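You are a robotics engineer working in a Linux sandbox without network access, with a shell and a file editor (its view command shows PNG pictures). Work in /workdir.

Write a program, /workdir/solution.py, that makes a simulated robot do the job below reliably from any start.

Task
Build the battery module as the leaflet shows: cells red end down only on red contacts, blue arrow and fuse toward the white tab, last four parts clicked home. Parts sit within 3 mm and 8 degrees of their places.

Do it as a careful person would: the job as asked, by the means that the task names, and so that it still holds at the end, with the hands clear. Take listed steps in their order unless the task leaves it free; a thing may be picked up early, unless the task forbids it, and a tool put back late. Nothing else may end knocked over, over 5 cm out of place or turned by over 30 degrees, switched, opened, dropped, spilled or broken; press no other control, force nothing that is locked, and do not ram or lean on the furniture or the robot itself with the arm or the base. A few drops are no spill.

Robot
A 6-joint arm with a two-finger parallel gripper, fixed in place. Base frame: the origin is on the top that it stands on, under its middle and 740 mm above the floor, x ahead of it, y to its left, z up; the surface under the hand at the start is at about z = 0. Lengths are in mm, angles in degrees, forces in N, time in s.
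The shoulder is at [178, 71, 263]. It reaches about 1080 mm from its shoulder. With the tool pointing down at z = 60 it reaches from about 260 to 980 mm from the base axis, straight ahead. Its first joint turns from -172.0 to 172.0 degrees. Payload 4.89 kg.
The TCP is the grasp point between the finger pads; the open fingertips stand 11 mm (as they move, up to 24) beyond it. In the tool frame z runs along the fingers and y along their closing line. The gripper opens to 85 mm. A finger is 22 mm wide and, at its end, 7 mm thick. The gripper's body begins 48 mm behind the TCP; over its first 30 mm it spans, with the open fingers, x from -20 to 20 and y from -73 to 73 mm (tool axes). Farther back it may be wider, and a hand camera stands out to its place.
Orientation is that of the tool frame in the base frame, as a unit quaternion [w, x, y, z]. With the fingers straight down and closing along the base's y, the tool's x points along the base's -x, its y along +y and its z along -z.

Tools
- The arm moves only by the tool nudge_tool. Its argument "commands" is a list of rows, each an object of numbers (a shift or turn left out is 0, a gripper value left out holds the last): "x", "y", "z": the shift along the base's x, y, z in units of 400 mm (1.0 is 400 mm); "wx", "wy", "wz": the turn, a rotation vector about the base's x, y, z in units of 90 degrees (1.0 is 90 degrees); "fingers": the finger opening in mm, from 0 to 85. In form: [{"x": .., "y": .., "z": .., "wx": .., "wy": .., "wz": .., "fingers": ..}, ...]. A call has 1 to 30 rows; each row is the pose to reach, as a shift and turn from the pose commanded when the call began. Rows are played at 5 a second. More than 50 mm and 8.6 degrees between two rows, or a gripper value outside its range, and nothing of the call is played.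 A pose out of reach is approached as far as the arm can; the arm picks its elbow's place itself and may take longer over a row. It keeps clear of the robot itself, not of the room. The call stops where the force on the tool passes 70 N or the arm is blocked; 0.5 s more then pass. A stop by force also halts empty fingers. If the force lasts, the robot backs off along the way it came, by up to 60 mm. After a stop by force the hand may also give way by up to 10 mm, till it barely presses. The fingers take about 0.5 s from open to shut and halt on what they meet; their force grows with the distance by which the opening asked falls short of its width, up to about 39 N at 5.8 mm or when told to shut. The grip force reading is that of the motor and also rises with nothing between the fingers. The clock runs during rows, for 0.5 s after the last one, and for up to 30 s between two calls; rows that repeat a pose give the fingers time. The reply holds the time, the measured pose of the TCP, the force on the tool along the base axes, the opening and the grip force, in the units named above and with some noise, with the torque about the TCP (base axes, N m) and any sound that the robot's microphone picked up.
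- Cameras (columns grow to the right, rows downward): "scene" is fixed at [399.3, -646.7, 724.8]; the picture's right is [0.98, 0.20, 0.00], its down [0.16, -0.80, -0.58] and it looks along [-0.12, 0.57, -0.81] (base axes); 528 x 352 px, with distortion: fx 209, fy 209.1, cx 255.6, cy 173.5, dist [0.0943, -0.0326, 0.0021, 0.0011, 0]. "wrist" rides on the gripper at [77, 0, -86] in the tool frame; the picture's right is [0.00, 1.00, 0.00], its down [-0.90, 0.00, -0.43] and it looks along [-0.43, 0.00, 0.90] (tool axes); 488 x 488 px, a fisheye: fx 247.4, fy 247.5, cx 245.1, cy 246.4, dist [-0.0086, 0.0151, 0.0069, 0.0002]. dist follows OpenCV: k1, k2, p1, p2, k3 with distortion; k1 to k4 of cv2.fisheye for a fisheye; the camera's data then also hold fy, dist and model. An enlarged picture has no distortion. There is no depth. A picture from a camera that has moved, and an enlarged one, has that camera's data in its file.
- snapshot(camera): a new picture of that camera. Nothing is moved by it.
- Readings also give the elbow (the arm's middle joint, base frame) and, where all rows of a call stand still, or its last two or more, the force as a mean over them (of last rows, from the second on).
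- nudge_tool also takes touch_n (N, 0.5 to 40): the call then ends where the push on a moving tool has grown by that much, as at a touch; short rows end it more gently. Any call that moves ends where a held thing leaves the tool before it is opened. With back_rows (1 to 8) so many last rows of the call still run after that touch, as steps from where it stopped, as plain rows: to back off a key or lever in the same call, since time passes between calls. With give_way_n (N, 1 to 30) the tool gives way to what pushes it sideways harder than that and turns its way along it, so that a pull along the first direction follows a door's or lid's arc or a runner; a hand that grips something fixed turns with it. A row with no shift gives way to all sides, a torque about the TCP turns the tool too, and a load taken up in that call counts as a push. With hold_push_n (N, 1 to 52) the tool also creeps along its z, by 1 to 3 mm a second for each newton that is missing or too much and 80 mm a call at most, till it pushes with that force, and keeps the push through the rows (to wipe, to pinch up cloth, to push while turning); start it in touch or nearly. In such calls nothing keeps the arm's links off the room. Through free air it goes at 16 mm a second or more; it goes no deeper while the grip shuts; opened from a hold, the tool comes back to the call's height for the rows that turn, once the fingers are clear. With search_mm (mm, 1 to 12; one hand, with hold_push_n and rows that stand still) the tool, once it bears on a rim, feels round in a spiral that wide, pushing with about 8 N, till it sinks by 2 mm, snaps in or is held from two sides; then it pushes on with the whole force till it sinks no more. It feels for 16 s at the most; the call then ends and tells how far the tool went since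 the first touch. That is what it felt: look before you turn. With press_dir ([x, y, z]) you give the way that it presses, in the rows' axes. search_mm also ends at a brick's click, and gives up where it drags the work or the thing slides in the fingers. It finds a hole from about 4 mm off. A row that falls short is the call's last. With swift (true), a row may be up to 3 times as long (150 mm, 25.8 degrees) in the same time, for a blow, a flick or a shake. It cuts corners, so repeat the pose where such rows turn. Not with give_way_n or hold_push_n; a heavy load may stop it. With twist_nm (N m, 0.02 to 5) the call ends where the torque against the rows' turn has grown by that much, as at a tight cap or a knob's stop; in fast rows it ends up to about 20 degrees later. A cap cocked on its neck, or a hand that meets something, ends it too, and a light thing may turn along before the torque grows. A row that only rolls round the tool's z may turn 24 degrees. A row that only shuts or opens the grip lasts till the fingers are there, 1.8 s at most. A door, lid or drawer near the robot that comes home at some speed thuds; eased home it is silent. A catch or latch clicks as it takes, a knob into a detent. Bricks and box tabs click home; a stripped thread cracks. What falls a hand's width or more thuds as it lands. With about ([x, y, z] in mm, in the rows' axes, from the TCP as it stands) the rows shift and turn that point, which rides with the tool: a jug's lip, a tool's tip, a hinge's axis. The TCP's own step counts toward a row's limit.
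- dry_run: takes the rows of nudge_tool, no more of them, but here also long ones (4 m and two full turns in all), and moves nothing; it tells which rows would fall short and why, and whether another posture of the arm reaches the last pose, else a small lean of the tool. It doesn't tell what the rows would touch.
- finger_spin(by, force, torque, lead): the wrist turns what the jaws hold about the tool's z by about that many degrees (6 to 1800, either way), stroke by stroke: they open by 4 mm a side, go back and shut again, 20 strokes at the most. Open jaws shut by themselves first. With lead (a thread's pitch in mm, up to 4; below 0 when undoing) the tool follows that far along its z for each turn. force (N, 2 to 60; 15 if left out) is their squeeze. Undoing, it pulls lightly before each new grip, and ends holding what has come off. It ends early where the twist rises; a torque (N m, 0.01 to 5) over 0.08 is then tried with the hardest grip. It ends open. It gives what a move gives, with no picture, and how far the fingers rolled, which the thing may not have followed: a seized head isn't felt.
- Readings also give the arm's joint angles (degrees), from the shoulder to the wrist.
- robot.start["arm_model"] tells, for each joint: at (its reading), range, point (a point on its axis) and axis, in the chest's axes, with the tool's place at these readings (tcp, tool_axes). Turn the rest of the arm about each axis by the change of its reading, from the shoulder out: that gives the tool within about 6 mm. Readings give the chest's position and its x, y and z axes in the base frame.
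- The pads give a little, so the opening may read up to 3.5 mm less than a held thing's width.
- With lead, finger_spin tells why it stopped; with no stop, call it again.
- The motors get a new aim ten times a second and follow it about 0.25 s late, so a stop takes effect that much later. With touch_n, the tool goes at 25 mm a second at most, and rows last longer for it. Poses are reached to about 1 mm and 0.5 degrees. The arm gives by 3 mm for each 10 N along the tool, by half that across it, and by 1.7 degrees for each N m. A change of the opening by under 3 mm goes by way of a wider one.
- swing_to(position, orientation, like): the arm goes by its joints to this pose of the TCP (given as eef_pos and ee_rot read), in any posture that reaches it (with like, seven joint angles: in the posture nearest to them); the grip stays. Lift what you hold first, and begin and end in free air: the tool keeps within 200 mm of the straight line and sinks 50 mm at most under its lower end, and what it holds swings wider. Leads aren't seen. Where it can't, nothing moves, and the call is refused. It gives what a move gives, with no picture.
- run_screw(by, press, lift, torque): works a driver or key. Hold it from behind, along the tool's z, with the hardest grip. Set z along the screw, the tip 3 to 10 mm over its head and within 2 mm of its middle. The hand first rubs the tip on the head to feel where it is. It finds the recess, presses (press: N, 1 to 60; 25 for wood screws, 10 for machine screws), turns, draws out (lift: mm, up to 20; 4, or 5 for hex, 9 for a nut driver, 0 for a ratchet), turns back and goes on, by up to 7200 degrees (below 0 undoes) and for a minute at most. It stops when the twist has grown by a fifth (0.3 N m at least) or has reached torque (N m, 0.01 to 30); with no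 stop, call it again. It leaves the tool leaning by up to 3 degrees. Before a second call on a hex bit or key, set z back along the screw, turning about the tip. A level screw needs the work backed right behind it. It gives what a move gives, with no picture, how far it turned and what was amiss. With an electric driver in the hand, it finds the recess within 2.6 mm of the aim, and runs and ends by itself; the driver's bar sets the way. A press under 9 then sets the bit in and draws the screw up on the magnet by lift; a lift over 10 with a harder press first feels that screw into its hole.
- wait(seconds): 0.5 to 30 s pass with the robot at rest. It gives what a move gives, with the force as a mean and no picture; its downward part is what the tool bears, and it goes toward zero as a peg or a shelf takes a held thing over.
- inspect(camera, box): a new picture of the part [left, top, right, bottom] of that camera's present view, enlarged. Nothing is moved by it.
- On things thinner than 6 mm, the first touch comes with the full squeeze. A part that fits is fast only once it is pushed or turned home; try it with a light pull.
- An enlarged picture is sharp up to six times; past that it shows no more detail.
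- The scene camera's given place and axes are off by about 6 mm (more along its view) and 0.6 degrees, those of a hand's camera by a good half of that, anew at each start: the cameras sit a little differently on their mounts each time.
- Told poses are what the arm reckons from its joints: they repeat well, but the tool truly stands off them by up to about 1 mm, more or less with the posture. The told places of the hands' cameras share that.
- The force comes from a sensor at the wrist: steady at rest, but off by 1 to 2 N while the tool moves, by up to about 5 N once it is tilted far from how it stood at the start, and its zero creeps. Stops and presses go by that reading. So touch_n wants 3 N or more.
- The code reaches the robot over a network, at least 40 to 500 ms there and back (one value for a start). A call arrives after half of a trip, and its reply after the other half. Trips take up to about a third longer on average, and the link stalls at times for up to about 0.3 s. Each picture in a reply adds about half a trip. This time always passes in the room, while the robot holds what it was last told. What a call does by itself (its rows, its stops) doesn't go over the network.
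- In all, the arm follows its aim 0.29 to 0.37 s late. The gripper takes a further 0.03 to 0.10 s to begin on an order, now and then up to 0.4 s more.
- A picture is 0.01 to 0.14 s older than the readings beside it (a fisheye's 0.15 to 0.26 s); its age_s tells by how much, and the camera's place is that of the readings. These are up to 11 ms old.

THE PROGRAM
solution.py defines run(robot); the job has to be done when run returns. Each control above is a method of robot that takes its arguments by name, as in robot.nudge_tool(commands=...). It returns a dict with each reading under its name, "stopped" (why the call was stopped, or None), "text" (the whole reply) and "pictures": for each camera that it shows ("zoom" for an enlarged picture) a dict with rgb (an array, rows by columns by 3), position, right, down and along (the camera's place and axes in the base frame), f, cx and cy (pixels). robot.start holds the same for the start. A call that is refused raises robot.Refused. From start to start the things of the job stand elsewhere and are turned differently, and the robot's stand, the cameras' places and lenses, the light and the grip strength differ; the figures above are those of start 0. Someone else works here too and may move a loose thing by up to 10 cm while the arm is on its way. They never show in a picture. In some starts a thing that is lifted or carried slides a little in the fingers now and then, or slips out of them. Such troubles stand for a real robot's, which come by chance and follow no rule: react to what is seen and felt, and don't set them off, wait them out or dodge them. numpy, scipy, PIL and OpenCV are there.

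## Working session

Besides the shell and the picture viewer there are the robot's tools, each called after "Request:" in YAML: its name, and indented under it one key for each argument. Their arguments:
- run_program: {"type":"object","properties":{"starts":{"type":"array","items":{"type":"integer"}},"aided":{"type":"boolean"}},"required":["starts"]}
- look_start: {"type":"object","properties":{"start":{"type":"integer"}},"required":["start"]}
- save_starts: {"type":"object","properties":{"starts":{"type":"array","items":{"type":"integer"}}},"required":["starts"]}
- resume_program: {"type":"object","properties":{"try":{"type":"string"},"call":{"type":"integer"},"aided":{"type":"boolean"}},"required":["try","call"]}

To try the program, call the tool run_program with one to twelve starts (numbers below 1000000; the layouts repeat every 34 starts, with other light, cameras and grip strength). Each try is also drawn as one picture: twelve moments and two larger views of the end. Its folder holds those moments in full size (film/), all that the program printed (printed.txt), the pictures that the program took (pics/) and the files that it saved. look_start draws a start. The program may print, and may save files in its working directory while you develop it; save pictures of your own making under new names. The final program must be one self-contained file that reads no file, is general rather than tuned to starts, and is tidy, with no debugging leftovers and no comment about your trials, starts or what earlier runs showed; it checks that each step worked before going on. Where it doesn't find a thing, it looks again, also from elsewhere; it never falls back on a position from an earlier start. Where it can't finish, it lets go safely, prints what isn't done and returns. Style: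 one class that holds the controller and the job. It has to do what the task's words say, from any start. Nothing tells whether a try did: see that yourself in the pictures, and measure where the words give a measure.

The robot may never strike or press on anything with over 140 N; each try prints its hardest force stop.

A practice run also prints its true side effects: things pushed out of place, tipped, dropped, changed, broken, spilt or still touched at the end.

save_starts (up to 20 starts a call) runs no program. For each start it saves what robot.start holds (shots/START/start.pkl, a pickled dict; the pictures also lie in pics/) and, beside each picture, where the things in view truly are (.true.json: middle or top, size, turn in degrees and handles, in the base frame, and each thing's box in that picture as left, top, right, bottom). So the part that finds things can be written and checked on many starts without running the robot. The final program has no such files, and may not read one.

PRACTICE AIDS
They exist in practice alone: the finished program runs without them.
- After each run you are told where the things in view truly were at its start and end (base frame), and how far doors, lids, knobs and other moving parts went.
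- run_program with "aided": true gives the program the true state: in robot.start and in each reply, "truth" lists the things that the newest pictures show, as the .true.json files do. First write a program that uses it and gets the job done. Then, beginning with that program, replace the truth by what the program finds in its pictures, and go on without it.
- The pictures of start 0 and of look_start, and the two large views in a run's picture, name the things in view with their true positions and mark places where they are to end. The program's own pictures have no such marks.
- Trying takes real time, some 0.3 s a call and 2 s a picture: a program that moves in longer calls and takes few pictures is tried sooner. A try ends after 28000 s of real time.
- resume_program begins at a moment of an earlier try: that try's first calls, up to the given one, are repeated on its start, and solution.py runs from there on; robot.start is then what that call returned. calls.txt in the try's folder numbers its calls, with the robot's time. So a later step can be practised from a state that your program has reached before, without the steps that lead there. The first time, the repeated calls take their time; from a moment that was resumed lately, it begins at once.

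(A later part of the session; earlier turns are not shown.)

```bash
cd /workdir; cat dev/p3_fit.py dev/p4_survey.py
```

```text
# ---------------------------------------------------------------- pictures

def camera_pose(picture):
    axes = np.column_stack([picture["right"], picture["down"], picture["along"]])
    pose = shift(*picture["position"])
    pose[:3, :3] = Rotation.from_matrix(axes).as_matrix()
    return pose


def make_view(picture, mount_error=np.eye(4)):
    return Record(rgb=np.asarray(picture["rgb"]), pose=camera_pose(picture) @ mount_error,
                  focal=np.array([picture["f"], picture.get("fy", picture["f"])]),
                  centre=np.array([picture["cx"], picture["cy"]]),
                  dist=picture.get("dist"), fisheye=picture.get("model") == "fisheye", slopes={},
                  classes={}, screens=[])


def to_pixels(view, points):
    """Pixels of points given in the camera's own frame."""
    side, depth = points[..., :2], points[..., 2:]
    if view.fisheye:
        off = np.linalg.norm(side, axis=-1, keepdims=True)
        angle = np.arctan2(off, depth)
        flat = side / np.maximum(off, 1e-9) * angle * np.polyval([*view.dist[::-1], 1.0], angle ** 2)
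    else:
        flat = side / np.maximum(depth, 1e-3)
        if view.dist is not None:
            square = np.sum(flat ** 2, axis=-1, keepdims=True)
            flat = flat * (1.0 + view.dist[0] * np.minimum(square, 2.0) + view.dist[1] * np.minimum(square, 2.0) ** 2)
    return flat * view.focal + view.centre


def project(view, points):
    return to_pixels(view, carry(inverse(view.pose), points))


def sample(image, pixels):
    """The image's values at the pixels; zero outside of it."""
    flat = np.clip(pixels, -9.0, 9999.0).reshape(-1, 2).astype(np.float32)
    grid = np.zeros((-(-len(flat) // 1000) * 1000, 2), np.float32)
    grid[:len(flat)] = flat
    values = cv2.remap(image, grid.reshape(-1, 1000, 2), None, cv2.INTER_LINEAR)
    return values.reshape(len(grid), -1)[:len(flat)].reshape(pixels.shape[:-1] + image.shape[2:])


def within(view, pixels, margin=3):
    return np.all((pixels > margin) & (pixels < np.array(view.rgb.shape[1::-1]) - 1 - margin), axis=-1)


def slopes(view, blur):
    """The colour structure tensor (xx, xy, yy) of a picture, blurred by so many pixels."""
    blur = round(max(blur, 1.3) * 2) / 2
    if blur not in view.slopes:
        rgb = (view.rgb.astype(np.float32) / 255.0) ** 0.75
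        colours = np.dstack([rgb.mean(axis=2), rgb[..., 0] - rgb[..., 1], rgb[..., 2] - rgb[..., 1]])
        colours = cv2.GaussianBlur(colours, (0, 0), blur) * float(2.5 * np.hypot(blur, 1.0) / 8.0)
        dx, dy = cv2.Sobel(colours, cv2.CV_32F, 1, 0), cv2.Sobel(colours, cv2.CV_32F, 0, 1)
        view.slopes[blur] = np.dstack([(dx * dx).sum(2), (dx * dy).sum(2), (dy * dy).sum(2)]).astype(np.float32)
    return view.slopes[blur]


def contrast(tensor, pixels, normals):
    """The size of the colour step across the given normals, less the step along them."""
    t = sample(tensor, pixels)
    x, y = normals[..., 0], normals[..., 1]
    return np.sqrt(np.maximum((t[..., 0] - t[..., 2]) * (x * x - y * y) + 4 * t[..., 1] * x * y, 0.0))


# ---------------------------------------------------------------- fitting shapes to edges

def blocked(solid, points, eye):
    """Whether the convex solid lies between each point and the eye."""
    start, end = points @ solid.normals.T - solid.offsets + 0.15, solid.normals @ eye - solid.offsets + 0.15
    with np.errstate(divide="ignore", invalid="ignore"):
        cut = start / (start - end)
    enter = np.where(start > 0, np.where(end < 0, cut, np.inf), 0.0).max(axis=1)
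    leave = np.where((start <= 0) & (end > 0), cut, 1.0).min(axis=1)
    return enter < leave


def hidden(points, eye, screens):
    """Whether one of the screens, each a pose and its solids, lies between each point and the eye."""
    covered = np.zeros(len(points), bool)
    for pose, solids in screens:
        back = inverse(pose)
        for solid in solids:
            covered |= blocked(solid, carry(back, points), carry(back, eye))
    return covered


def along_lines(starts, ends, spacing):
    counts = np.maximum(np.round(np.linalg.norm(ends - starts, axis=1) / spacing), 1).astype(int)
    line = np.repeat(np.arange(len(starts)), counts)
    share = np.concatenate([(np.arange(n) + 0.5) / n for n in counts])[:, None]
    return starts[line] + share * (ends - starts)[line], unit(ends - starts)[line]


def visible_edges(shape, eye, screens=()):
    """Points and directions on the shape's edges that the eye sees, all in the shape's frame."""
    starts, ends = [], []
    for solid in shape.solids:
        if solid.drawn:
            facing = solid.normals @ eye > solid.offsets
            sides, top, bottom = facing[:-2], facing[-2], facing[-1]
            corners = sides != np.roll(sides, 1) if solid.round else sides | np.roll(sides, 1)
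            for ring, shown in ((solid.upper, sides | top), (solid.lower, sides | bottom)):
                starts.append(ring[shown])
                ends.append(np.roll(ring, -1, axis=0)[shown])
            if solid.upper[0, 2] - solid.lower[0, 2] > 4:
                starts.append(solid.lower[corners])
                ends.append(solid.upper[corners])
    for mark in shape.marks:
        starts.append(mark)
        ends.append(np.roll(mark, -1, axis=0))
    points, directions = along_lines(np.vstack(starts), np.vstack(ends), shape.spacing)
    seen = ~hidden(points, eye, ((np.eye(4), shape.solids), *screens))
    return points[seen], directions[seen]


def outline(view, shape, pose, screens=()):
    """The shape's edge points in a picture: in its frame, as pixels, their normals, and pixels per mm."""
    back = inverse(pose)
    points, directions = visible_edges(shape, carry(back, spot(view.pose)), [(back @ p, s) for p, s in screens])
    pixels = project(view, carry(pose, points))
    run = project(view, carry(pose, points + 0.1 * directions)) - pixels
    scale = view.focal[0] / np.linalg.norm(carry(pose, [0, 0, shape.height / 2]) - spot(view.pose))
    keep = within(view, pixels) & (np.linalg.norm(run, axis=1) > 0.02 * scale)
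    return points[keep], pixels[keep], unit(run[keep])[:, ::-1] * [1, -1], scale


def nearest_edges(view, pixels, normals, reach, blur):
    """How far along each normal the best edge lies, in pixels, and how clear it is (0 to 1)."""
    steps = np.linspace(-reach, reach, 21)
    profile = contrast(slopes(view, blur), pixels[:, None] + steps[:, None] * normals[:, None], normals[:, None])
    inner = profile[:, 1:-1]
    peaks = (inner >= profile[:, :-2]) & (inner > profile[:, 2:])
    merit = peaks * inner / (inner + 0.08) * np.exp(-(steps[1:-1] / reach) ** 2)
    best, rows = merit.argmax(axis=1) + 1, np.arange(len(pixels))
    low, mid, high = (profile[rows, best + k] for k in (-1, 0, 1))
    fine = np.clip(0.5 * (high - low) / np.maximum(2 * mid - low - high, 1e-6), -0.5, 0.5)
    return steps[best] + fine * (steps[1] - steps[0]), peaks[rows, best - 1] * mid ** 2 / (mid ** 2 + 0.04 ** 2)


def align(views, shape, arrange, spread, reaches, screens=(), start=0.0):
    """Least squares of the shape's edges over some numbers that are zero give or take spread.

    arrange(numbers) gives the shape's pose and the cameras' poses.  Returns the numbers and the
    share of the edge points that have an edge of the picture on them.
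    """
    spread = np.asarray(spread, float)
    free, numbers, support = np.flatnonzero(spread), np.zeros(len(spread)) + start, 0.0
    for reach in reaches:
        pose, cameras = arrange(numbers)
        targets = []
        for view, camera in zip(views, cameras):
            moved = Record(**{**vars(view), "pose": camera})
            points, pixels, normals, scale = outline(moved, shape, pose, [*screens, *view.screens])
            if len(points) < 8:
                return numbers, 0.0
            offset, clear = nearest_edges(view, pixels, normals, max(reach * scale, 3.0), 0.15 * reach * scale)
            targets.append((view, points, pixels + offset[:, None] * normals, normals / scale, clear))

        def misses(trial):
            pose, cameras = arrange(trial)
            return np.concatenate([np.sum((to_pixels(view, carry(inverse(camera) @ pose, points)) - goal) * normals, 1)
                                   for (view, points, goal, normals, _), camera in zip(targets, cameras)])

        clear = np.concatenate([target[4] for target in targets])
        miss = misses(numbers)
        jacobian = np.column_stack([(misses(numbers + 0.01 * np.eye(len(spread))[k]) - miss) / 0.01 for k in free])
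        step, prior = np.zeros(len(free)), np.diag(spread[free] ** -2.0)
        for width in (0.6, 0.4, 0.25, 0.2):
            weight = clear / (1 + ((miss + jacobian @ step) / (width * reach)) ** 2) ** 2 / (0.25 + 0.25 * reach) ** 2
            weighted = jacobian.T * weight
            step = -np.linalg.solve(weighted @ jacobian + prior, weighted @ miss + prior @ numbers[free])
        numbers[free] += step
        support = float(np.mean(clear * (np.abs(miss + jacobian @ step) < 0.45)))
    return numbers, support


def fit(views, shape, guess, spread, frame=None, reaches=(3, 2, 1.2, 0.8, 0.8), screens=()):
    """The pose near the guess that suits the edges best, and its support.

    spread says how far the shape may be shifted and turned along and about the frame's axes.
    """
    frame = shift(*spot(guess)) if frame is None else frame
    held = inverse(frame) @ guess
    cameras = [view.pose for view in views]

    def arrange(numbers):
        return frame @ shift(*numbers[:3]) @ turn(*numbers[3:]) @ held, cameras

    numbers, support = align(views, shape, arrange, spread, reaches, screens)
    return arrange(numbers)[0], support


def painted(view, shape, pose, shifts=0.0):
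    """How well the shape's colours show where they belong, from 0 to 1."""
    shares, eye = [], carry(inverse(pose), spot(view.pose))
    for colour, points in shape.paint:
        points = points[~hidden(points, eye, [(np.eye(4), shape.solids)])]
        if len(points):
            shares.append(sample(colour_classes(view)[colour], project(view, carry(pose, points) + shifts)).mean(axis=-1))
    return np.mean(shares, axis=0) if shares else 1.0


def scan(views, shape, poses, span, step, screens=()):
    """The best of the poses, each tried on a level grid of shifts."""
    ticks = np.arange(-span, span + step / 2, step)
    shifts = np.array([(x, y, 0.0) for x in ticks for y in ticks])
    best = (-1.0, poses[0])
    for pose in poses:
        score = np.zeros(len(shifts))
        for view in views:
            points, _, normals, scale = outline(view, shape, pose, [*screens, *view.screens])
            if len(points):
                pixels = project(view, carry(pose, points) + shifts[:, None])
                size = contrast(slopes(view, 0.6 * step * scale), pixels, normals)
                score += np.mean(size / (size + 0.1), axis=1) + 0.3 * painted(view, shape, pose, shifts[:, None])
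        if score.max() > best[0]:
            best = (score.max(), shift(*shifts[score.argmax()]) @ pose)
    return best[1]



def calibrate(views, base):
    """The error of the hand camera's mount and the base's pose, from several close views of its contacts."""
    shape, spread = SHAPES["base"], np.array([4, 4, 4, 0.6, 0.6, 0.6, 9, 9, 5])
    centres, seen = np.array([[*at, CONTACT_Z] for at in POCKETS]), []
    for view in views:
        guesses = [base @ standing(0, 0, z, yaw) for z in (-6, 0, 6) for yaw in (-6, 0, 6)]
        pose, support = fit([view], shape, scan([view], shape, guesses, 21, 3), [5, 5, 6, 1, 1, 5], reaches=(4, 3, 2, 1, 1))
        if support > 0.5:
            seen.append((view, project(view, carry(pose, centres))))

    def arrange(numbers):
        error = shift(*numbers[:3]) @ turn(*numbers[3:6])
        return base @ standing(*numbers[6:8], 0, numbers[8]), error

    def misses(numbers):
        pose, error = arrange(numbers)
        return np.concatenate([(to_pixels(view, carry(inverse(view.pose @ error) @ pose, centres)) - pixels).ravel()
                               for view, pixels in seen] + [numbers / spread])

    def in_views(numbers):
        pose, error = arrange(numbers)
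        return pose, [view.pose @ error for view in views]

    numbers, support = align(views, shape, in_views, spread, (2, 1.2, 0.8, 0.8), start=least_squares(misses, 0 * spread).x)
    return *arrange(numbers), support


# ---------------------------------------------------------------- finding things by their colours

TABLE_RGB = np.array([140.0, 175.0, 200.0], np.float32)
GRID = 3.0


def ramp(value, zero, one):
    return np.clip((value - zero) / (one - zero), 0.0, 1.0)


def table_colour(view):
    pixels = view.rgb.reshape(-1, 3).astype(np.float32)
    r, g, b = pixels.T
    bluish = (b > 1.15 * r) & (g > 1.05 * r) & (b < 1.9 * r) & (g > 60)
    return np.median(pixels[bluish], axis=0) if bluish.mean() > 0.01 else TABLE_RGB


def colour_classes(view):
    """How well each pixel suits each named colour (0 to 1), judged against the table's blue."""
    if view.classes:
        return view.classes
    rgb = cv2.GaussianBlur(view.rgb.astype(np.float32), (0, 0), 0.7) / table_colour(view) * TABLE_RGB + 1.0
    share = rgb / TABLE_RGB
    plain = ((np.ptp(share, axis=2) < 0.12) & (np.abs(share[..., 1] - 1) < 0.35)).astype(np.float32)
    light = (cv2.blur(share[..., 1] * plain, (91, 91)) + 0.02) / (cv2.blur(plain, (91, 91)) + 0.02)
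    r, g, b = np.moveaxis(rgb / light[..., None], 2, 0)
    warm, yellow = (r - g) / (r + 20), (g - b) / (r + 20)
    classes = {
        "table": ramp(r / b, 0.84, 0.77) * ramp(r / b, 0.48, 0.58) * ramp(g / b, 1.02, 0.95) * ramp(g, 70, 105),
        "red": ramp(warm, 0.08, 0.25) * ramp(yellow, 0.2, 0.1),
        "orange": ramp(warm, 0.08, 0.22) * ramp(yellow, 0.06, 0.16),
        "green": ramp((g - r) / (g + 10), 0.14, 0.26) * ramp((g - b) / (g + 10), -0.02, 0.08),
        "blue": ramp((b - g) / (b + 20), 0.18, 0.3) * ramp(b, 70, 110),
        "pale": ramp(r / b, 0.78, 0.9) * ramp(r / g, 1.25, 1.12) * ramp(g, 120, 160),
        "white": ramp(r / b, 0.78, 0.88) * ramp(r / g, 1.25, 1.12) * ramp(g, 175, 200),
        "dark": ramp(np.maximum(np.maximum(r, g), b), 150, 105) * ramp(g / b, 1.3, 1.1),
        "black": ramp(np.maximum(np.maximum(r, g), b), 62, 38)}
    classes["cell"] = np.maximum(classes["red"], classes["green"])
    classes["light"] = 1 - classes["dark"]
    classes["open"] = np.maximum(classes["table"], 0.6 * classes["pale"])
    classes["bare"] = 1 - classes["green"]
    view.classes.update({name: values.astype(np.float32) for name, values in classes.items()})
    return view.classes


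def silhouette(view, pose, solids, grow=2):
    """The pixels that the solids cover."""
    mask = np.zeros(view.rgb.shape[:2], np.uint8)
    for solid in solids:
        rims = np.stack([solid.lower, solid.upper])
        if not solid.round:
            rims = np.concatenate([rims + share * (np.roll(rims, 1, axis=1) - rims) for share in np.arange(8) / 8], axis=1)
        levels = np.linspace(rims[0], rims[1], 2 + int(solid.half[2] / 25))
        local = carry(inverse(view.pose) @ pose, levels)
        for slab in np.concatenate([local[:-1], local[1:]], axis=1):
            slab = slab[unit(slab)[:, 2] > (-0.2 if view.fisheye else 0.2)]
            if len(slab) > 2:
                cv2.fillConvexPoly(mask, cv2.convexHull(np.round(to_pixels(view, slab)).astype(np.int32)), 1)
    return cv2.dilate(mask, np.ones((2 * grow + 1,) * 2, np.uint8)) > 0


def make_chart(views, frame, half):
    """A level grid round the frame's origin, on which the views' colours are laid at any height."""
    xs, ys = (np.arange(-(size // GRID), size // GRID + 1) * GRID for size in half)
    x, y = np.meshgrid(xs, ys, indexing="ij")
    layers = []
    for view in views:
        rows, columns = np.indices(view.rgb.shape[:2])
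        clear = np.hypot(columns - view.centre[0], rows - view.centre[1]) < (1.08 if view.fisheye else 9) * view.focal[0]
        layers.append(Record(view=view, clear=clear.astype(np.float32), pixels={}))
        for pose, solids in view.screens:
            layers[-1].clear[silhouette(view, pose, solids, 3)] = 0
    return Record(layers=layers, frame=frame, points=carry(frame, np.dstack([x, y, 0 * x])), maps={})


def hide(chart, pose, solids):
    """Leaves out what the solids cover in the chart's pictures."""
    for layer in chart.layers:
        layer.clear[silhouette(layer.view, pose, solids)] = 0
    chart.maps.clear()


def chart_map(chart, colour, z):
    """The colour's mean over the views at that height, and how well each place is seen."""
    if (colour, z) not in chart.maps:
        total = weights = 0.0
        for layer in chart.layers:
            if z not in layer.pixels:
                points = chart.points + [0, 0, z]
                steep = -unit(points - spot(layer.view.pose))[..., 2]
                layer.pixels[z] = project(layer.view, points).astype(np.float32), np.maximum(steep, 0) ** 4
            pixels, steep = layer.pixels[z]
            weight = steep * cv2.remap(layer.clear, pixels, None, cv2.INTER_LINEAR)
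            total = total + weight * cv2.remap(colour_classes(layer.view)[colour], pixels, None, cv2.INTER_LINEAR)
            weights = weights + weight
        seen = ramp(weights, 0.0, 0.04)
        chart.maps[colour, z] = np.dstack([seen * total / (weights + 1e-6), seen]).astype(np.float32)
    return chart.maps[colour, z]


def patch(x0, x1, y0, y1):
    return np.array([(x, y) for x in np.arange(x0, x1 + 0.1, 1.5) for y in np.arange(y0, y1 + 0.1, 1.5)])


def ring(inner, outer, at=(0, 0)):
    points = patch(-outer, outer, -outer, outer)
    radius = np.linalg.norm(points, axis=1)
    return points[(radius >= inner) & (radius <= outer)] + at


def matches(chart, pattern, count, least=0.2):
    """The best places of a pattern of colours on the chart, as (score, pose), best first."""
    best, yaws = np.zeros(chart.points.shape[:2]), np.zeros(chart.points.shape[:2])
    for yaw in pattern.yaws:
        score = 1.0
        for colour, z, points, enough in pattern.patches:
            cells = np.round(points @ turn(z=yaw)[:2, :2].T / GRID).astype(int)
            reach = np.abs(cells).max()
            kernel = np.zeros((2 * reach + 1,) * 2, np.float32)
            np.add.at(kernel, tuple((cells + reach).T), 1.0 / len(cells))
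            mean = cv2.filter2D(chart_map(chart, colour, z), -1, kernel, borderType=cv2.BORDER_CONSTANT)
            value = mean[..., 0] / np.maximum(mean[..., 1], 0.5)
            score = score * (np.minimum(value / enough, 1.0) * 0.9 + 0.1 * value)
        yaws[score > best] = yaw
        best = np.maximum(best, score)
    best[np.linalg.norm(chart.points[..., :2] - SHOULDER[:2], axis=-1) < 170] = 0
    found = []
    while len(found) < count and best.max() > least:
        at = np.unravel_index(best.argmax(), best.shape)
        found.append((float(best[at]), standing(*chart.points[at][:2], 0, bearing(chart.frame[:3, 0]) + yaws[at])))
        best[np.linalg.norm(chart.points - chart.points[at], axis=-1) < pattern.spacing] = 0
    return found


def frame_of(half_x, half_y, inner, outer):
    """A rectangular band from inner to outer beyond the given half sizes."""
    points = patch(-half_x - outer, half_x + outer, -half_y - outer, half_y + outer)
    return points[np.max(np.abs(points) - [half_x, half_y], axis=1) >= inner]


def pattern_of(kind, spacing, *patches, yaws=(0,), rest=UP):
    """patches are (colour, height, points, the share of them that is enough); rest is how the thing lies there."""
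    return Record(kind=kind, spacing=spacing, patches=patches, yaws=yaws, rest=rest)


BASE_PATTERN = pattern_of(
    "fixture", 80, ("red", 16, np.vstack([ring(0, 8, at) for at in POCKETS[:6:2]]), 0.9),
    ("orange", 16, np.vstack([ring(0, 5, polar(52, a)) for a in (90, 180, 270)]), 0.8),
    ("white", 9, np.vstack([ring(0, 14, polar(72, a)) for a in (45, 135, 225, 315)]), 0.8), yaws=range(0, 360, 10))
PATTERNS = [
    pattern_of("case", 80, ("black", 130, ring(0, 36), 0.8), ("dark", 68, ring(0, 40), 0.95), ("dark", 9, ring(0, 40), 0.95),
               ("light", 130, ring(50, 58), 0.6), ("open", 0, ring(50, 70), 0.3)),
    pattern_of("leaflet", 200, ("pale", 0, patch(-16, -4, -204, 204), 0.95), ("table", 0, patch(4, 16, -204, 204), 0.95),
               ("pale", 0, np.vstack([patch(-24, -4, *ends) for ends in ((-206, -186), (186, 206))]), 0.8),
               ("table", 0, np.vstack([patch(-16, 0, *ends) for ends in ((-240, -220), (220, 240))]), 0.7),
               yaws=range(-30, 31, 2)),
    pattern_of("cell", 24, ("red", 68, ring(6, 11), 0.8), ("cell", 45, ring(6, 10), 0.8), ("cell", 16, ring(6, 10), 0.6)),
    pattern_of("cell", 24, ("green", 16, patch(-29, 13, -9, 9), 0.85), ("red", 16, patch(21, 30, -9, 9), 0.7),
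               ("bare", 16, np.vstack([patch(-29, 13, *ends) for ends in ((-22, -17), (17, 22))]), 0.9),
               yaws=range(0, 360, 15), rest=SIDE),
    pattern_of("board", 70, ("green", 9, ring(0, 36), 0.55), ("green", 9, ring(28, 36), 0.6), ("bare", 9, ring(46, 54), 0.9)),
    pattern_of("cell", 24, ("green", 68, ring(6, 11), 0.8), ("green", 45, ring(6, 10), 0.8), ("cell", 9, ring(6, 10), 0.6),
               ("bare", 68, ring(18, 22), 0.7), rest=DOWN),
    pattern_of("fuse", 24, ("orange", 9, ring(0, 10), 0.8), rest=SIDE),
    pattern_of("cap", 24, ("blue", 16, ring(0, 10), 0.8), ("open", 9, ring(22, 30), 0.6)),
    pattern_of("bus plate", 70, ("white", 9, ring(14, 37), 0.85), ("table", 9, ring(46, 54), 0.8)),
    pattern_of("lid", 80, ("dark", 9, ring(0, 39), 0.95), ("open", 9, ring(49, 58), 0.85)),
    pattern_of("rack", 100, ("pale", 9, frame_of(105, 55, -12, -3), 0.85), ("table", 0, frame_of(105, 55, 5, 14), 0.9),
               yaws=range(0, 180, 6)),
    pattern_of("fuse block", 40, ("white", 9, frame_of(25, 20, -12, -3), 0.85), ("table", 0, frame_of(25, 20, 6, 12), 0.85),
               yaws=range(0, 180, 15)),
    pattern_of("rest", 40, ("dark", 9, np.vstack([patch(x - 1.5, x + 1.5, -27, 27) for x in (-20, 20)]), 0.85),
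               ("table", 0, np.vstack([patch(-9, 9, *ends) for ends in ((-27, -12), (12, 27))]), 0.8), yaws=range(0, 180, 15)),
    pattern_of("sleeve", 30, ("dark", 24, ring(0, 5), 0.6), ("light", 24, ring(12, 15), 0.8),
               ("pale", 24, ring(11, 14), 0.25), ("table", 9, ring(24, 32), 0.8)),
]


def thing_at(kind, pose, pattern=None, floor=0.0):
    """pattern is what it was found by; floor is the height of what it rests on."""
    return Record(kind=kind, pose=pose, solids=SHAPES[kind].solids, pattern=pattern, floor=floor)


def find_things(chart, wanted, least=0.6):
    """Up to so many things of each kind.  Each one that is found is hidden from the search for the next."""
    things = []
    for pattern in PATTERNS:
        count = wanted.get(pattern.kind, 0) - sum(thing.kind == pattern.kind for thing in things)
        if pattern.kind == "bus plate":
            hide(chart, chart.frame, SHAPES["fixture"].solids)
        for score, place in matches(chart, pattern, count, least) if count > 0 else ():
            things.append(thing_at(pattern.kind, place @ resting(pattern.kind, pattern.rest), pattern))
            things[-1].score = score  #DBG
            hide(chart, things[-1].pose, things[-1].solids)
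    return things
```

```bash
cd /workdir; ls runs | tail -15; ls runs/016_start103 | grep -v '^d[0-9]' ; grep -v -E 'creep|locate' runs/016_start103/log.txt | cut -c1-220 | head -150
```

```text
013_start0
014_start0
015_start0
016_start103
016_start105
016_start107
016_start108
016_start113
016_start116
016_start118
016_start119
016_start123
016_start124
016_start129
016_start132
calls.txt
film
film.png
log.txt
pics
printed.txt
solution.py
state00.pkl
state01.pkl
state02.pkl
state03.pkl
state04.pkl
state05.pkl
state06.pkl
state07.pkl
state08.pkl
state09.pkl
state10.pkl
state11.pkl
state12.pkl
state13.pkl
DBG stock [('rack', 517, -672, 0.82)] missing {}
DBG cal 0.98 [ 274.7 -502.6    0. ] 44.680258474836506 [-0.9 -0.2  1.6] [-0.2  0.2  0.2]
DBG stock [('rack', 516, -674, 0.84)] missing {}
DBG STEP 0 cell t 44.5
DBG grip cell lean 0 room 3.0 suits True open 40
DBG squeeze gap 26.0 F [-0.8  0.   1.1] off [-0.2 -0.   0.4]
DBG reply 68.0 [ 267.3 -477.5  119. ] [-0.8  0.6  0.2] 0.0 ['stopped in row 9: the held thing left the tool; the commanded pose is now the measured one']
Trouble: the cell has left the fingers.
DBG stock [('case', 233, -678, 0.63)] missing {}
DBG STEP 0 cell t 88.0
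DBG 3 t94 built cell 0.37 [ 266.5 -475.5   48.2] tilt 1.2 [-2.   1.  -0.2] [ 0.   1.2 -0.1] | true-est [ 130.5 -128.5  -32.2] tilt 84 yaw 37.0
DBG 4 t99 built cell 0.36 [ 266.5 -475.5   48.5] tilt 1.4 [-2.1  0.9  0.1] [-0.2  1.4  0. ] | true-est [ 130.5 -128.5  -32.5] tilt 84 yaw 37.0
Trouble: the cell does not sit in its place.
DBG stock [] missing {'case': 1}
DBG stock [('rack', 516, -674, 0.81)] missing {'case': 1}
DBG stock [('rack', 516, -674, 0.81)] missing {}
DBG STEP 0 cell t 135.6
DBG grip cell lean 0 room 1.32 suits True open 40
Trouble: the cell is not where it was seen.
DBG stock [('rack', 516, -674, 0.81)] missing {'case': 1}
DBG stock [('rack', 516, -674, 0.78)] missing {'case': 1}
DBG stock [('rack', 516, -674, 0.79)] missing {}
DBG STEP 0 cell t 183.1
DBG grip cell lean 0 room 2.88 suits True open 40
DBG squeeze gap 26.0 F [-1.   1.   1.9] off [-0.3 -0.1  0.4]
DBG 9 t207 in hand cell 0.95 [ 268.1 -476.5   83.2] tilt 0.2 [-0.  -0.   0.8] [ 0.1 -0.3 -0. ] | true-est [0.9 0.5 0.8] tilt 0 yaw 171.0
DBG felt [ 0.  -0.2 -0.7] [-0.4 -0.1  1.3] True
DBG 10 t218 built cell 0.92 [ 268.6 -476.6   48.5] tilt 0.2 [ 0.6 -0.1  0.1] [-0.   0.2  0.2] | true-est [0.4 0.6 0.5] tilt 0 yaw 171.0
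DBG STEP 1 cell t 217.7
DBG grip cell lean 0 room 1.93 suits True open 40
DBG squeeze gap 26.0 F [-0.4  0.7  0.9] off [-0.   0.2  0.3]
DBG 13 t236 in hand cell 0.91 [ 255.7 -522.    85.5] tilt 0.6 [-0.5  0.2 -0.9] [-0.1 -0.6 -0. ] | true-est [1.3 1.  1.5] tilt 0 yaw 171.0
DBG felt [ 0.5  0.1 -1.1] [-0.6  1.3  5. ] False
DBG 14 t246 built cell 0.93 [ 256.5 -521.3   48.6] tilt 0.1 [0.9 0.3 0.2] [-0.1  0.1  0. ] | true-est [0.5 0.3 0.4] tilt 0 yaw 170.0
DBG STEP 2 cell t 246.2
DBG grip cell lean 0 room 1.33 suits True open 40
DBG squeeze gap 26.0 F [-0.1  0.6  1.2] off [ 0.4 -0.1  0.1]
DBG 17 t266 in hand cell 0.93 [ 299.8 -509.4   84.3] tilt 0.1 [ 0.1 -0.3  0.2] [-0.4 -0.2  0. ] | true-est [1.2 0.4 0.7] tilt 0 yaw 37.0
DBG felt [ 0.1 -0.2 -0.4] [-0.2 -0.2  1.6] True
DBG 18 t276 built cell 0.93 [ 300.4 -509.8   48.6] tilt 0.1 [-0.3 -0.2  0.2] [-0.1 -0.1 -0.5] | true-est [1.6 0.8 0.4] tilt 0 yaw 38.0
DBG STEP 3 cell t 276.3
DBG grip cell lean 0 room 2.25 suits False open 40
DBG squeeze gap 26.0 F [0.  0.2 1.7] off [0.1 0.1 0.9]
DBG 21 t294 in hand cell 0.92 [ 571.8 -419.7   57.8] tilt 89.1 [ 0.6 -0.6  0.6] [ 0.  -0.4  0. ] | true-est [1.2 0.7 0.2] tilt 88 yaw 86.0
DBG squeeze gap 26.0 F [2.1 0.2 0.7] off [0.4 0.2 0.2]
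DBG 22 t308 in hand cell 0.90 [ 571.3 -419.8   56.3] tilt 179.4 [-0.3 -0.6  1.2] [0.1 0.1 0.3] | true-est [ 0.7  0.8 -0.3] tilt 180 yaw 148.0
DBG grip cell lean 0 room 3.0 suits True open 40
DBG squeeze gap 26.0 F [-0.6  0.1  2. ] off [ 0.4 -0.3  0.2]
DBG 25 t333 in hand cell 0.89 [ 293.6 -483.7  130.4] tilt 179.9 [-0.3 -0.5 -0.2] [-0.4  0.  -0. ] | true-est [1.4 0.7 0.6] tilt 180 yaw 138.0
DBG felt [-0.2 -0.2 13.3] [-0.4 -0.2  0.6] False
DBG 26 t344 built cell 0.85 [ 294.1 -483.3   49.1] tilt 179.7 [0.  0.4 0.7] [-0.1 -0.2  0. ] | true-est [ 0.9  0.3 -1.1] tilt 180 yaw 140.0
DBG STEP 4 cell t 344.5
DBG grip cell lean 0 room 3.0 suits False open 40
DBG squeeze gap 25.5 F [-0.7  0.   1.1] off [ 0.1 -0.3 -0.2]
DBG 29 t362 in hand cell 0.89 [ 571.5 -419.8   57.8] tilt 91.0 [-0.1  0.3  0.1] [0.  0.6 0.4] | true-est [1.5 0.8 0.2] tilt 90 yaw 135.0
DBG squeeze gap 25.5 F [0.5 0.2 1.1] off [ 0.3  0.1 -0.1]
DBG 30 t376 in hand cell 0.91 [ 571.6 -419.5   56.8] tilt 179.8 [-0.1  0.5  1.1] [0.2 0.1 0.3] | true-est [ 0.4  0.5 -0.8] tilt 180 yaw 101.0
DBG grip cell lean 0 room 3.0 suits True open 40
DBG squeeze gap 26.0 F [-0.4  0.1  1. ] off [-0.3  0.4 -0. ]
DBG 33 t402 in hand cell 0.93 [ 248.7 -496.3  129.8] tilt 179.6 [ 0.1 -0.7 -0.1] [-0.2 -0.3  0. ] | true-est [1.3 0.3 0.2] tilt 180 yaw 70.0
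DBG felt [ 0.3  0.1 13.8] [0.2 0.3 0.3] False
DBG 34 t414 built cell 0.93 [ 248.7 -495.7   49.4] tilt 179.8 [-0.1 -0.2  1. ] [-0.  -0.2  0.1] | true-est [ 1.3  0.7 -1.4] tilt 180 yaw 72.0
DBG STEP 5 cell t 413.8
DBG grip cell lean 0 room 3.0 suits False open 40
DBG squeeze gap 26.0 F [-0.1 -0.3  1.1] off [0.1 0.2 0.1]
DBG 37 t433 in hand cell 0.89 [ 572.5 -420.2   76.6] tilt 0.4 [-0.4 -0.9  1. ] [ 0.1 -0.1 -0. ] | true-est [0.5 1.2 1.4] tilt 0 yaw -115.0
DBG squeeze gap 26.0 F [2.7 1.5 1.1] off [-0.3 -0.4 -0.1]
DBG 38 t447 in hand cell 0.96 [ 571.4 -419.6   70.4] tilt 89.1 [-0.5 -0.4  1.5] [-0.2 -0.8  0.3] | true-est [0.6 0.6 0.6] tilt 90 yaw -90.0
DBG squeeze gap 26.0 F [1.9 1.2 1.3] off [ 0.6 -0.6  0.1]
DBG 39 t463 in hand cell 0.90 [ 571.5 -420.1   56.5] tilt 179.4 [-0.5 -0.3  1. ] [0.4 0.1 0.8] | true-est [ 0.5  1.1 -0.5] tilt 179 yaw -77.0
DBG grip cell lean 0 room 3.0 suits True open 40
DBG squeeze gap 26.0 F [0.  0.5 1.2] off [0.4 0.4 0.9]
DBG 42 t488 in hand cell 0.89 [ 281.8 -528.8  130.6] tilt 179.0 [-0.2 -0.4 -0.3] [-0.7 -0.3  0. ] | true-est [1.2 0.8 0.4] tilt 179 yaw -102.0
DBG felt [-0.2  0.2 13. ] [-0.1  0.4 -0.3] False
DBG 43 t500 built cell 0.80 [ 281.2 -528.7   48.7] tilt 179.8 [-0.4  0.2  0.3] [-0.2 -0.1 -0. ] | true-est [ 0.8  0.7 -0.7] tilt 180 yaw -101.0
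DBG STEP 6 cell t 499.8
DBG grip cell lean 0 room 3.0 suits True open 40
DBG squeeze gap 25.5 F [-0.8  0.1  1.4] off [ 0.2 -0.1  0.2]
DBG 46 t517 in hand cell 0.93 [ 274.7 -503.5  129.9] tilt 0.6 [-0.8  0.   0.3] [-0.7 -0.2 -0. ] | true-est [1.3 0.5 1.1] tilt 1 yaw 148.0
DBG felt [ 0.1 -0.3 12.4] [-0.3  0.  -0.3] False
DBG 47 t529 built cell 0.88 [ 274.8 -502.5   49. ] tilt 0.1 [0.1 0.1 0.6] [-0.  -0.1 -0. ] | true-est [ 1.2  0.5 -1. ] tilt 0 yaw 145.0
DBG STEP 7 bus plate t 528.9
DBG grip bus plate lean 0 room 3.0 suits True open 22
Trouble: the bus plate is not where it was seen.
DBG stock [('rack', 516, -674, 0.85)] missing {'case': 1}
DBG stock [('rack', 516, -674, 0.82)] missing {'case': 1}
DBG stock [('rack', 516, -674, 0.79)] missing {}
DBG STEP 7 bus plate t 568.3
DBG grip bus plate lean 0 room 3.0 suits True open 22
DBG squeeze gap 8.1 F [0.  0.3 1.4] off [-0.3 -0.   0.8]
DBG 52 t592 in hand bus plate 0.74 [ 274.4 -503.4  123.1] tilt 1.2 [0.4 0.9 0.2] [-0.1  0.9  0.1] | true-est [1.6 0.4 1.9] tilt 0 yaw 135.0
DBG felt [ 0.  -0.1  0.5] [-1.   0.4  1.9] True
DBG 53 t602 built bus plate 0.84 [ 274.8 -502.9   98. ] tilt 0.2 [ 0.1 -0.3 -0.2] [-0.1 -0.1  0.2] | true-est [1.2 0.9 2. ] tilt 0 yaw 135.0
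DBG STEP 8 sleeve t 602.1
DBG grip sleeve lean -45 room 1.06 suits False open 46
DBG squeeze gap 30.8 F [-1.4 -1.1  0.6] off [ 0.6 -0.2 -0.4]
DBG 56 t624 in hand sleeve 0.76 [ 338.1 -354.8   58.2] tilt 0.2 [ 0.4 -0.2  0.6] [-0.  -0.1 -0. ] | true-est [0.9 0.8 0.8] tilt 0 yaw 75.0
DBG grip sleeve lean 0 room 3.0 suits True open 46
DBG squeeze gap 31.3 F [-0.2  1.1  0.7] off [-0.2  0.6  0.3]
DBG 59 t649 in hand sleeve 0.72 [ 273.9 -503.4  155.4] tilt 0.1 [-0.5 -0.8  0.7] [0.  0.1 0. ] | true-est [1.1 0.4 0.6] tilt 0 yaw 62.0
DBG felt [-0.6  0.1  0. ] [-0.1  0.8  1.7] True
DBG 60 t660 built sleeve 0.80 [ 274.1 -503.3   97.3] tilt 0.0 [-0.7 -0.4 -0. ] [0. 0. 0.] | true-est [0.9 0.3 0.7] tilt 0 yaw 61.0
DBG under bus plate 0.86 [-0.3 -0.3 -0.1] [-0.2 -0.6 72.2] 0.1
DBG STEP 9 board t 660.4
DBG grip board lean 0 room 3.0 suits True open 23
DBG squeeze gap 12.9 F [-0.5  0.9  1. ] off [-0.1 -0.1  0.2]
DBG 63 t686 in hand board 0.72 [ 273.6 -503.4  153.2] tilt 0.3 [-0.8  0.7  0.4] [-0.   0.1  0.3] | true-est [ 1.4  0.4 -0.2] tilt 0 yaw 135.0
DBG felt [0.4 0.3 0.6] [-0.3  1.1  1.7] True
DBG 64 t696 built board 0.87 [ 273.2 -503.8  120.9] tilt 0.5 [-1.2 -0.6  0.7] [-0.  -0.5 -0.9] | true-est [0.8 0.8 0.1] tilt 0 yaw 134.0
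DBG under bus plate 0.8 [-1.3 -0.1  0. ] [-1.5 -0.7 72.2] -0.1
DBG STEP 10 cap t 695.9
DBG grip cap lean 0 room 2.14 suits True open 39
DBG squeeze gap 24.8 F [-0.5  0.3  0.8] off [ 0.6 -0.4  0.1]
DBG 67 t714 in hand cap 0.88 [ 272.7 -503.5  152.2] tilt 0.8 [-0.9 -0.5  0.6] [-0.  -0.9 -0. ] | true-est [0.3 0.5 0.8] tilt 0 yaw -98.0
DBG felt [-0.1  0.   5.2] [-0.9  1.   1.1] False
DBG heard: snap 1 nudge_tool
DBG 68 t733 built cap 0.92 [ 273.9 -503.8  123.1] tilt 0.6 [ 0.5 -0.   0.8] [-0.5  0.4 -0. ] | true-est [ 0.1  0.8 -0.1] tilt 0 yaw -98.0
DBG under board 0.88 [ 0.1 -0.5 -0.1] [ -1.3  -1.7 110.8] -0.1
DBG STEP 11 fuse t 732.9
DBG grip fuse lean -30 room 2.81 suits True open 43
DBG squeeze gap 28.8 F [-1.8 -0.3  1. ] off [ 0.1 -0.2  0.1]
DBG 71 t753 in hand fuse 0.94 [ 289.6 -487.4  158.2] tilt 1.2 [ 0.1 -0.3  2.1] [-0.1 -1.3  0.2] | true-est [ 1.4  0.4 -0.2] tilt 0 yaw -46.0
DBG felt [0.1 0.3 7.7] [ 1.3 -1.   3.4] False
DBG heard: snap 2 nudge_tool
DBG 72 t782 built fuse 0.95 [ 292.1 -486.9  132.9] tilt 0.1 [ 0.9 -0.1  1.4] [ 0.1  0.  -0.4] | true-est [0.9 0.9 0.1] tilt 1 yaw -46.0
DBG under board 0.73 [ 0.6  0.1 -0.1] [ -0.7  -1.5 110.7] -0.2
DBG STEP 12 case t 781.7
DBG grip case lean 0 room 3.0 suits True open 17
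DBG squeeze gap 3.2 F [-0.1  0.4  1.2] off [0.1 0.  0.1]
DBG 75 t798 in hand case 0.68 [ 274.  -503.7  236.5] tilt 0.2 [-1.4 -0.1  0.6] [-0.  -0.2 -0. ] | true-est [1.  0.7 0.5] tilt 0 yaw -46.0
DBG felt [-0.  -0.2  4.4] [0.2 0.4 0.3] False
DBG heard: snap 3 nudge_tool
DBG 76 t827 built case 0.71 [ 275.1 -502.8   92.3] tilt 0.1 [ 0.4 -0.2  0.3] [ 0.1 -0.   1.2] | true-est [ 0.9 -0.2 -0.3] tilt 0 yaw -46.0
DBG STEP 13 lid t 826.7
DBG grip lid lean 35 room 0.62 suits False open 19.6
DBG squeeze gap 6.4 F [ 0.2 -0.9  3.4] off [0.9 0.  0.6]
DBG 79 t844 in hand lid 0.43 [ 317.9 -334.6   52.9] tilt 1.4 [-1.5 -0.6  0.7] [ 0.  -1.1  0.1] | true-est [ 1.1 -0.4  1.1] tilt 2 yaw -91.0
DBG grip lid lean 0 room 3.0 suits True open 19.6
DBG squeeze gap 6.0 F [-0.7  0.7  0.6] off [-0.   0.5 -0.6]
DBG 82 t868 in hand lid 0.84 [ 274.5 -503.2  187. ] tilt 0.3 [ 0.3 -0.9  0.1] [-0.   0.2  0.1] | true-est [1.5 0.2 0. ] tilt 0 yaw -75.0
DBG felt [-0.3 -0.1  4.1] [-0.4  0.1  0.1] False
DBG heard: snap 4 nudge_tool
DBG 83 t888 built lid 0.88 [ 274.9 -503.6  161. ] tilt 0.1 [-0.2 -0.8  0.2] [-0.   0.1 -0.3] | true-est [1.1 0.6 0. ] tilt 0 yaw -75.0
The module is built.
```

```bash
cd /workdir; head -c 3000 runs/016_start103/calls.txt; echo; head -c 1500 runs/016_start103/printed.txt
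```

```text
1 1.5 s nudge_tool
2 1.5 s snapshot
3 3.3 s dry_run
4 7.6 s nudge_tool
5 7.6 s snapshot
6 9.0 s dry_run
7 14.3 s nudge_tool
8 14.4 s snapshot
9 14.5 s dry_run
10 20.6 s nudge_tool
11 20.7 s snapshot
12 20.8 s dry_run
13 23.1 s nudge_tool
14 23.1 s snapshot
15 29.8 s dry_run
16 33.1 s nudge_tool
17 33.2 s inspect
18 33.3 s dry_run
19 37.0 s nudge_tool
20 37.1 s inspect
21 37.2 s dry_run
22 40.7 s nudge_tool
23 40.7 s inspect
24 40.9 s dry_run
25 44.5 s nudge_tool
26 44.6 s inspect
27 52.4 s dry_run
28 54.3 s nudge_tool
29 54.4 s snapshot
30 54.6 s inspect
31 55.8 s dry_run
32 57.3 s nudge_tool
33 57.3 s inspect
34 59.0 s nudge_tool
35 62.3 s nudge_tool
36 63.8 s nudge_tool
37 65.5 s nudge_tool
38 65.6 s dry_run
39 68.0 s nudge_tool
40 69.4 s nudge_tool
41 69.5 s dry_run
42 75.6 s nudge_tool
43 75.7 s snapshot
44 75.8 s dry_run
45 81.7 s nudge_tool
46 81.8 s snapshot
47 81.9 s dry_run
48 88.0 s nudge_tool
49 88.1 s snapshot
50 91.3 s dry_run
51 93.8 s nudge_tool
52 93.9 s inspect
53 94.4 s dry_run
54 98.9 s nudge_tool
55 98.9 s inspect
56 100.7 s nudge_tool
57 100.8 s dry_run
58 105.1 s nudge_tool
59 105.2 s snapshot
60 105.3 s dry_run
61 111.2 s nudge_tool
62 111.2 s snapshot
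63 111.4 s dry_run
64 117.5 s nudge_tool
65 117.5 s snapshot
66 121.0 s dry_run
67 123.1 s nudge_tool
68 123.2 s snapshot
69 123.3 s dry_run
70 125.8 s nudge_tool
71 125.9 s snapshot
72 130.5 s dry_run
73 133.2 s nudge_tool
74 133.2 s snapshot
75 133.3 s dry_run
76 135.6 s nudge_tool
77 135.7 s snapshot
78 140.1 s dry_run
79 142.2 s nudge_tool
80 142.3 s snapshot
81 142.5 s inspect
82 143.2 s dry_run
83 146.3 s nudge_tool
84 146.4 s inspect
85 148.0 s nudge_tool
86 148.1 s dry_run
87 151.6 s nudge_tool
88 151.7 s snapshot
89 151.8 s dry_run
90 153.9 s nudge_tool
91 153.9 s snapshot
92 154.1 s dry_run
93 160.3 s nudge_tool
94 160.3 s snapshot
95 164.6 s dry_run
96 170.5 s nudge_tool
97 170.6 s snapshot
98 170.7 s dry_run
99 173.2 s nudge_tool
100 173.2 s snapshot
101 178.0 s dry_run
102 180.5 s nudge_tool
103 180.5 s snapshot
104 180.6 s dry_run
105 183.1 s nudge_tool
106 183.2 s snapshot
107 188.7 s dry_run
108 192.3 s nudge_tool
109 192.4 s snapshot
110 192.7 s inspect
111 194.0 s dry_run
112 195.5 s nudge_tool
113 195.5 s inspect
114 197.1 s nudge_tool
115 200.4 s nudge_tool
116 201.9 s nudge_tool
117 203.6 s nudge_tool
118 203.7 s dry_run
119 207.2 s nudge_tool
120 207.3 s inspect
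121 208.9 s nudge_tool
122 212.0 s nudge_tool
123 213.1 s nudge_tool
124 214.6 s nudge_tool
125 216.1 s nudge_tool
126 216.2 s dry_run
127 217.7 s nudge_tool
128 217.7 s inspect
129 218.4 s dry_run
130 220.6 s nudge_tool
131 220.6 s snapshot
132 220.8 s inspect
133 222.1 s dry_run
134 223.6 s nudge_tool
135 223.7 s inspect
136 226.1 s nudge_tool
137 229.3 s nudge_tool
138 230.8 s nudge_tool
139 232.5 s nudge_tool
140 232.7 s dry_run
141 236.0 s nudge_tool
142 236.1 s inspect
143 237.7 s nudge_tool
144 240.6 s nudge_tool
145 241.7 s nudge_tool
146 243.2 s nudge_tool
147 244.7 s nudge_tool
148 244.
Trouble: the cell has left the fingers. @ 68.0
Trouble: the cell does not sit in its place. @ 98.9
Trouble: the cell is not where it was seen. @ 146.3
Trouble: the bus plate is not where it was seen. @ 535.1
The module is built. @ 887.6
```

```bash
cd /workdir; for d in runs/016_start*; do echo "== $d"; grep -n -B4 'has left the fingers' $d/log.txt | grep -v -E 'creep|locate' | grep -E 'STEP|grip|reply|squeeze|in hand' | cut -c1-150; done
```

```text
== runs/016_start103
6-DBG grip cell lean 0 room 3.0 suits True open 40
8-DBG squeeze gap 26.0 F [-0.8  0.   1.1] off [-0.2 -0.   0.4]
9-DBG reply 68.0 [ 267.3 -477.5  119. ] [-0.8  0.6  0.2] 0.0 ['stopped in row 9: the held thing left the tool; the commanded pose is now the measured 
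== runs/016_start105
37-DBG grip cell lean 0 room 3.0 suits True open 40
39-DBG squeeze gap 25.9 F [-0.2  0.   0.5] off [ 0.  -0.3  0.2]
74-DBG grip cell lean 0 room 3.0 suits True open 40
76-DBG squeeze gap 25.9 F [-0.4  0.5  1.1] off [-0.1 -0.2  0.1]
77-DBG reply 396.8 [ 714.3 -127.8  172.3] [1.  0.9 0.2] 0.0 ['stopped in row 8: the held thing left the tool; the commanded pose is now the measured o
== runs/016_start107
62-DBG squeeze gap 26.1 F [ 0.  -0.6  1.8] off [ 0.2 -0.1  0.4]
63-DBG 31 t367 in hand cell 0.88 [ 558.5 -130.2   77. ] tilt 0.1 [-0.6 -0.3  0.3] [-0.1 -0.1 -0. ] | true-est [ 0.5  0.2 -0. ] tilt 0 yaw -143.0
64-DBG squeeze gap 26.1 F [-2.  -0.6  3. ] off [-0.4  0.1  0.1]
== runs/016_start108
24-DBG squeeze gap 26.0 F [ 0.4 -0.7 -0.2] off [-0.5  0.3 -0.5]
26-DBG reply 144.6 [ 573.  -247.5  130.3] [ 0.   0.3 -0.7] 0.0 ['heard: thud', 'stopped in row 15: the held thing left the tool; the commanded pose is
48-DBG squeeze gap 26.0 F [-0.2 -1.7  2.1] off [-0.6  0.4 -0.1]
49-DBG 20 t266 in hand cell 0.96 [ 730.8 -321.2   70.5] tilt 90.0 [-0.1  1.2  0.7] [-0.  0.  0.] | true-est [-0.8  0.2  1.5] tilt 90 yaw 135.0
50-DBG squeeze gap 26.0 F [ 0.3 -2.2  1.7] off [-0.1  0.2 -0.4]
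51-DBG reply 282.1 [ 740.8 -311.3   90.1] [-0.4 -3.   0.5] 0.0 ['stopped in row 10: the held thing left the tool; the commanded pose is now the measur
58-DBG squeeze gap 25.6 F [ 0.7 -0.2  0.1] off [ 0.2  0.4 -0.2]
59-DBG 23 t322 in hand cell 0.90 [641.9 -50.3  57. ] tilt 89.4 [-0.3 -1.   1.4] [-0.   0.7  0.4] | true-est [-0.9 -0.7  1. ] tilt 90 yaw 136.0
60-DBG squeeze gap 26.0 F [-0.3 -2.3  1.9] off [-0.7 -0.4 -0.9]
61-DBG reply 337.3 [650.  -40.8  90.5] [ 0.1 -1.8 -0.4] 0.0 ['stopped in row 11: the held thing left the tool; the commanded pose is now the measured 
90-DBG grip cell lean 0 room 3.0 suits True open 40
92-DBG squeeze gap 26.0 F [ 0.6 -0.8 -0.1] off [-0.5  0.4 -0.5]
93-DBG reply 532.6 [ 730.3 -320.1   94.6] [ 0.1 -0.8 -0.7] 0.0 ['stopped in row 5: the held thing left the tool; the commanded pose is now the measure
110-DBG grip cell lean 0 room 3.0 suits True open 40
112-DBG squeeze gap 26.0 F [ 0.5 -0.5  1.9] off [-0.2 -0.6  0.7]
113-DBG reply 677.0 [ 616.5 -140.2  245.7] [ 0.7 -0.9 -0.4] 0.0 ['stopped in row 8: the held thing left the tool; the commanded pose is now the measur
140-DBG squeeze gap 26.0 F [ 0.1 -2.8  2.4] off [0.  0.2 0.1]
141-DBG 57 t861 in hand cell 0.97 [672.3   9.   71.2] tilt 89.7 [-0.5  0.9  0.7] [ 0.  -0.  -0.1] | true-est [-1.3  0.   0.8] tilt 90 yaw -45.0
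142-DBG squeeze gap 26.0 F [-0.1 -2.1  2.4] off [-0.   0.2 -0.3]
143-DBG reply 877.6 [678.2  15.9  91. ] [-0.6 -2.3  0.7] 0.0 ['stopped in row 12: the held thing left the tool; the commanded pose is now the measured
== runs/016_start113
135-DBG grip cell lean 0 room 2.57 suits False open 40
137-DBG squeeze gap 25.7 F [-0.3 -0.1  1.1] off [-0.6  0.4 -0.1]
== runs/016_start116
16-DBG squeeze gap 26.0 F [ 0.4 -0.9  1.5] off [ 0.  -0.1 -0.1]
18-DBG reply 82.4 [ 410.5 -323.8  231.8] [-0.1  0.   0.9] 0.0 ['heard: thud', 'stopped in row 12: the held thing left the tool; the commanded pose is 
59-DBG squeeze gap 26.0 F [-0.1  0.3  1.4] off [ 0.4 -0.2  0.5]
61-DBG reply 267.9 [ 399.4 -284.7  175.5] [ 0.5 -0.7  0.5] 0.0 ['heard: thud', 'stopped in row 13: the held thing left the tool; the commanded pose is
== runs/016_start118
39-DBG grip cell lean 0 room 3.0 suits False open 40
41-DBG squeeze gap 25.8 F [ 0.2 -0.4  1.3] off [ 0.1 -0.2  0.1]
42-DBG 16 t197 in hand cell 0.92 [ 568.9 -471.5   76.4] tilt 0.4 [-0.9  0.5  0.7] [ 0.2 -0.1  0. ] | true-est [-0.9  0.5  0.6] tilt 0 yaw -18.0
48-DBG grip cell lean 0 room 3.0 suits False open 40
50-DBG squeeze gap 25.5 F [-0.1 -0.2  0.6] off [-0.1  0.5 -0.3]
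51-DBG reply 237.8 [ 510.  -410.3  108.5] [ 0.  -0.2 -0.8] 0.0 ['stopped in row 15: the held thing left the tool; the commanded pose is now the measur
== runs/016_start119
22-DBG grip cell lean 0 room 3.0 suits True open 40
24-DBG squeeze gap 26.0 F [-0.1  0.2  0.8] off [-0.4  0.2  0.2]
25-DBG reply 120.3 [ 667.5 -166.4  155.9] [-0.2 -0.4  0.7] 0.0 ['stopped in row 9: the held thing left the tool; the commanded pose is now the measure
55-DBG squeeze gap 25.5 F [-1.2 -0.2  1.4] off [-0.5  0.1  0.2]
56-DBG 25 t265 in hand cell 0.90 [ 669.3 -110.6   76.8] tilt 0.4 [-0.7 -0.7  0.8] [ 0.2 -0.3  0. ] | true-est [0.7 0.6 1.2] tilt 0 yaw -122.0
57-DBG squeeze gap 25.5 F [-0.9 -3.8 -0.2] off [-0.5 -0.1  0.1]
58-DBG reply 280.0 [ 685.3 -110.4   91.1] [1.  0.7 1.3] 0.0 ['stopped in row 14: the held thing left the tool; the commanded pose is now the measured 
89-DBG grip cell lean 0 room 3.0 suits True open 40
91-DBG squeeze gap 25.5 F [0.2 0.1 1.7] off [-0.4 -0.   0.1]
92-DBG reply 468.5 [ 612.7 -229.   168.4] [0.  0.  1.2] 0.0 ['stopped in row 10: the held thing left the tool; the commanded pose is now the measured 
117-DBG grip cell lean 15 room 3.0 suits False open 40
119-DBG squeeze gap 26.0 F [-1.  -0.8  1. ] off [ 0.2 -0.8 -0.1]
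127-DBG squeeze gap 26.0 F [ 0.  -0.1  1.4] off [ 0.3 -0.2 -0.3]
128-DBG 56 t647 in hand cell 0.95 [ 310.  -412.1   57.6] tilt 89.2 [-0.3  0.5  0.5] [0.  0.6 0. ] | true-est [1.  1.1 0.4] tilt 90 yaw -44.0
129-DBG squeeze gap 26.0 F [0.7 1.1 1.7] off [0.3 0.1 0.4]
130-DBG reply 660.3 [ 322.9 -398.9   89.4] [0.5 1.  1.2] 0.0 ['stopped in row 9: the held thing left the tool; the commanded pose is now the measured 
210-DBG reply 965.2 [ 551.3 -221.8  269.9] [-2.1 -0.2  0.3] 0.0 ['heard: thud', 'stopped in row 12: the held thing left the tool; the commanded pose i
== runs/016_start123
== runs/016_start124
32-DBG squeeze gap 25.5 F [-0.7  0.3  5.5] off [-0.4 -0.2  0.1]
33-DBG 15 t166 in hand cell 0.93 [528.  -61.6  57.1] tilt 89.8 [ 0.7 -0.7  0.7] [-0.   0.4 -0.3] | true-est [ 1.  -0.4  0.9] tilt 90 yaw 0.0
34-DBG squeeze gap 25.5 F [-0.6 -2.3 -0.7] off [-0.4 -0.  -0.1]
35-DBG reply 181.4 [527.8 -55.1  88.4] [1.4 1.9 0.7] 0.0 ['stopped in row 17: the held thing left the tool; the commanded pose is now the measured one
== runs/016_start129
== runs/016_start132
```

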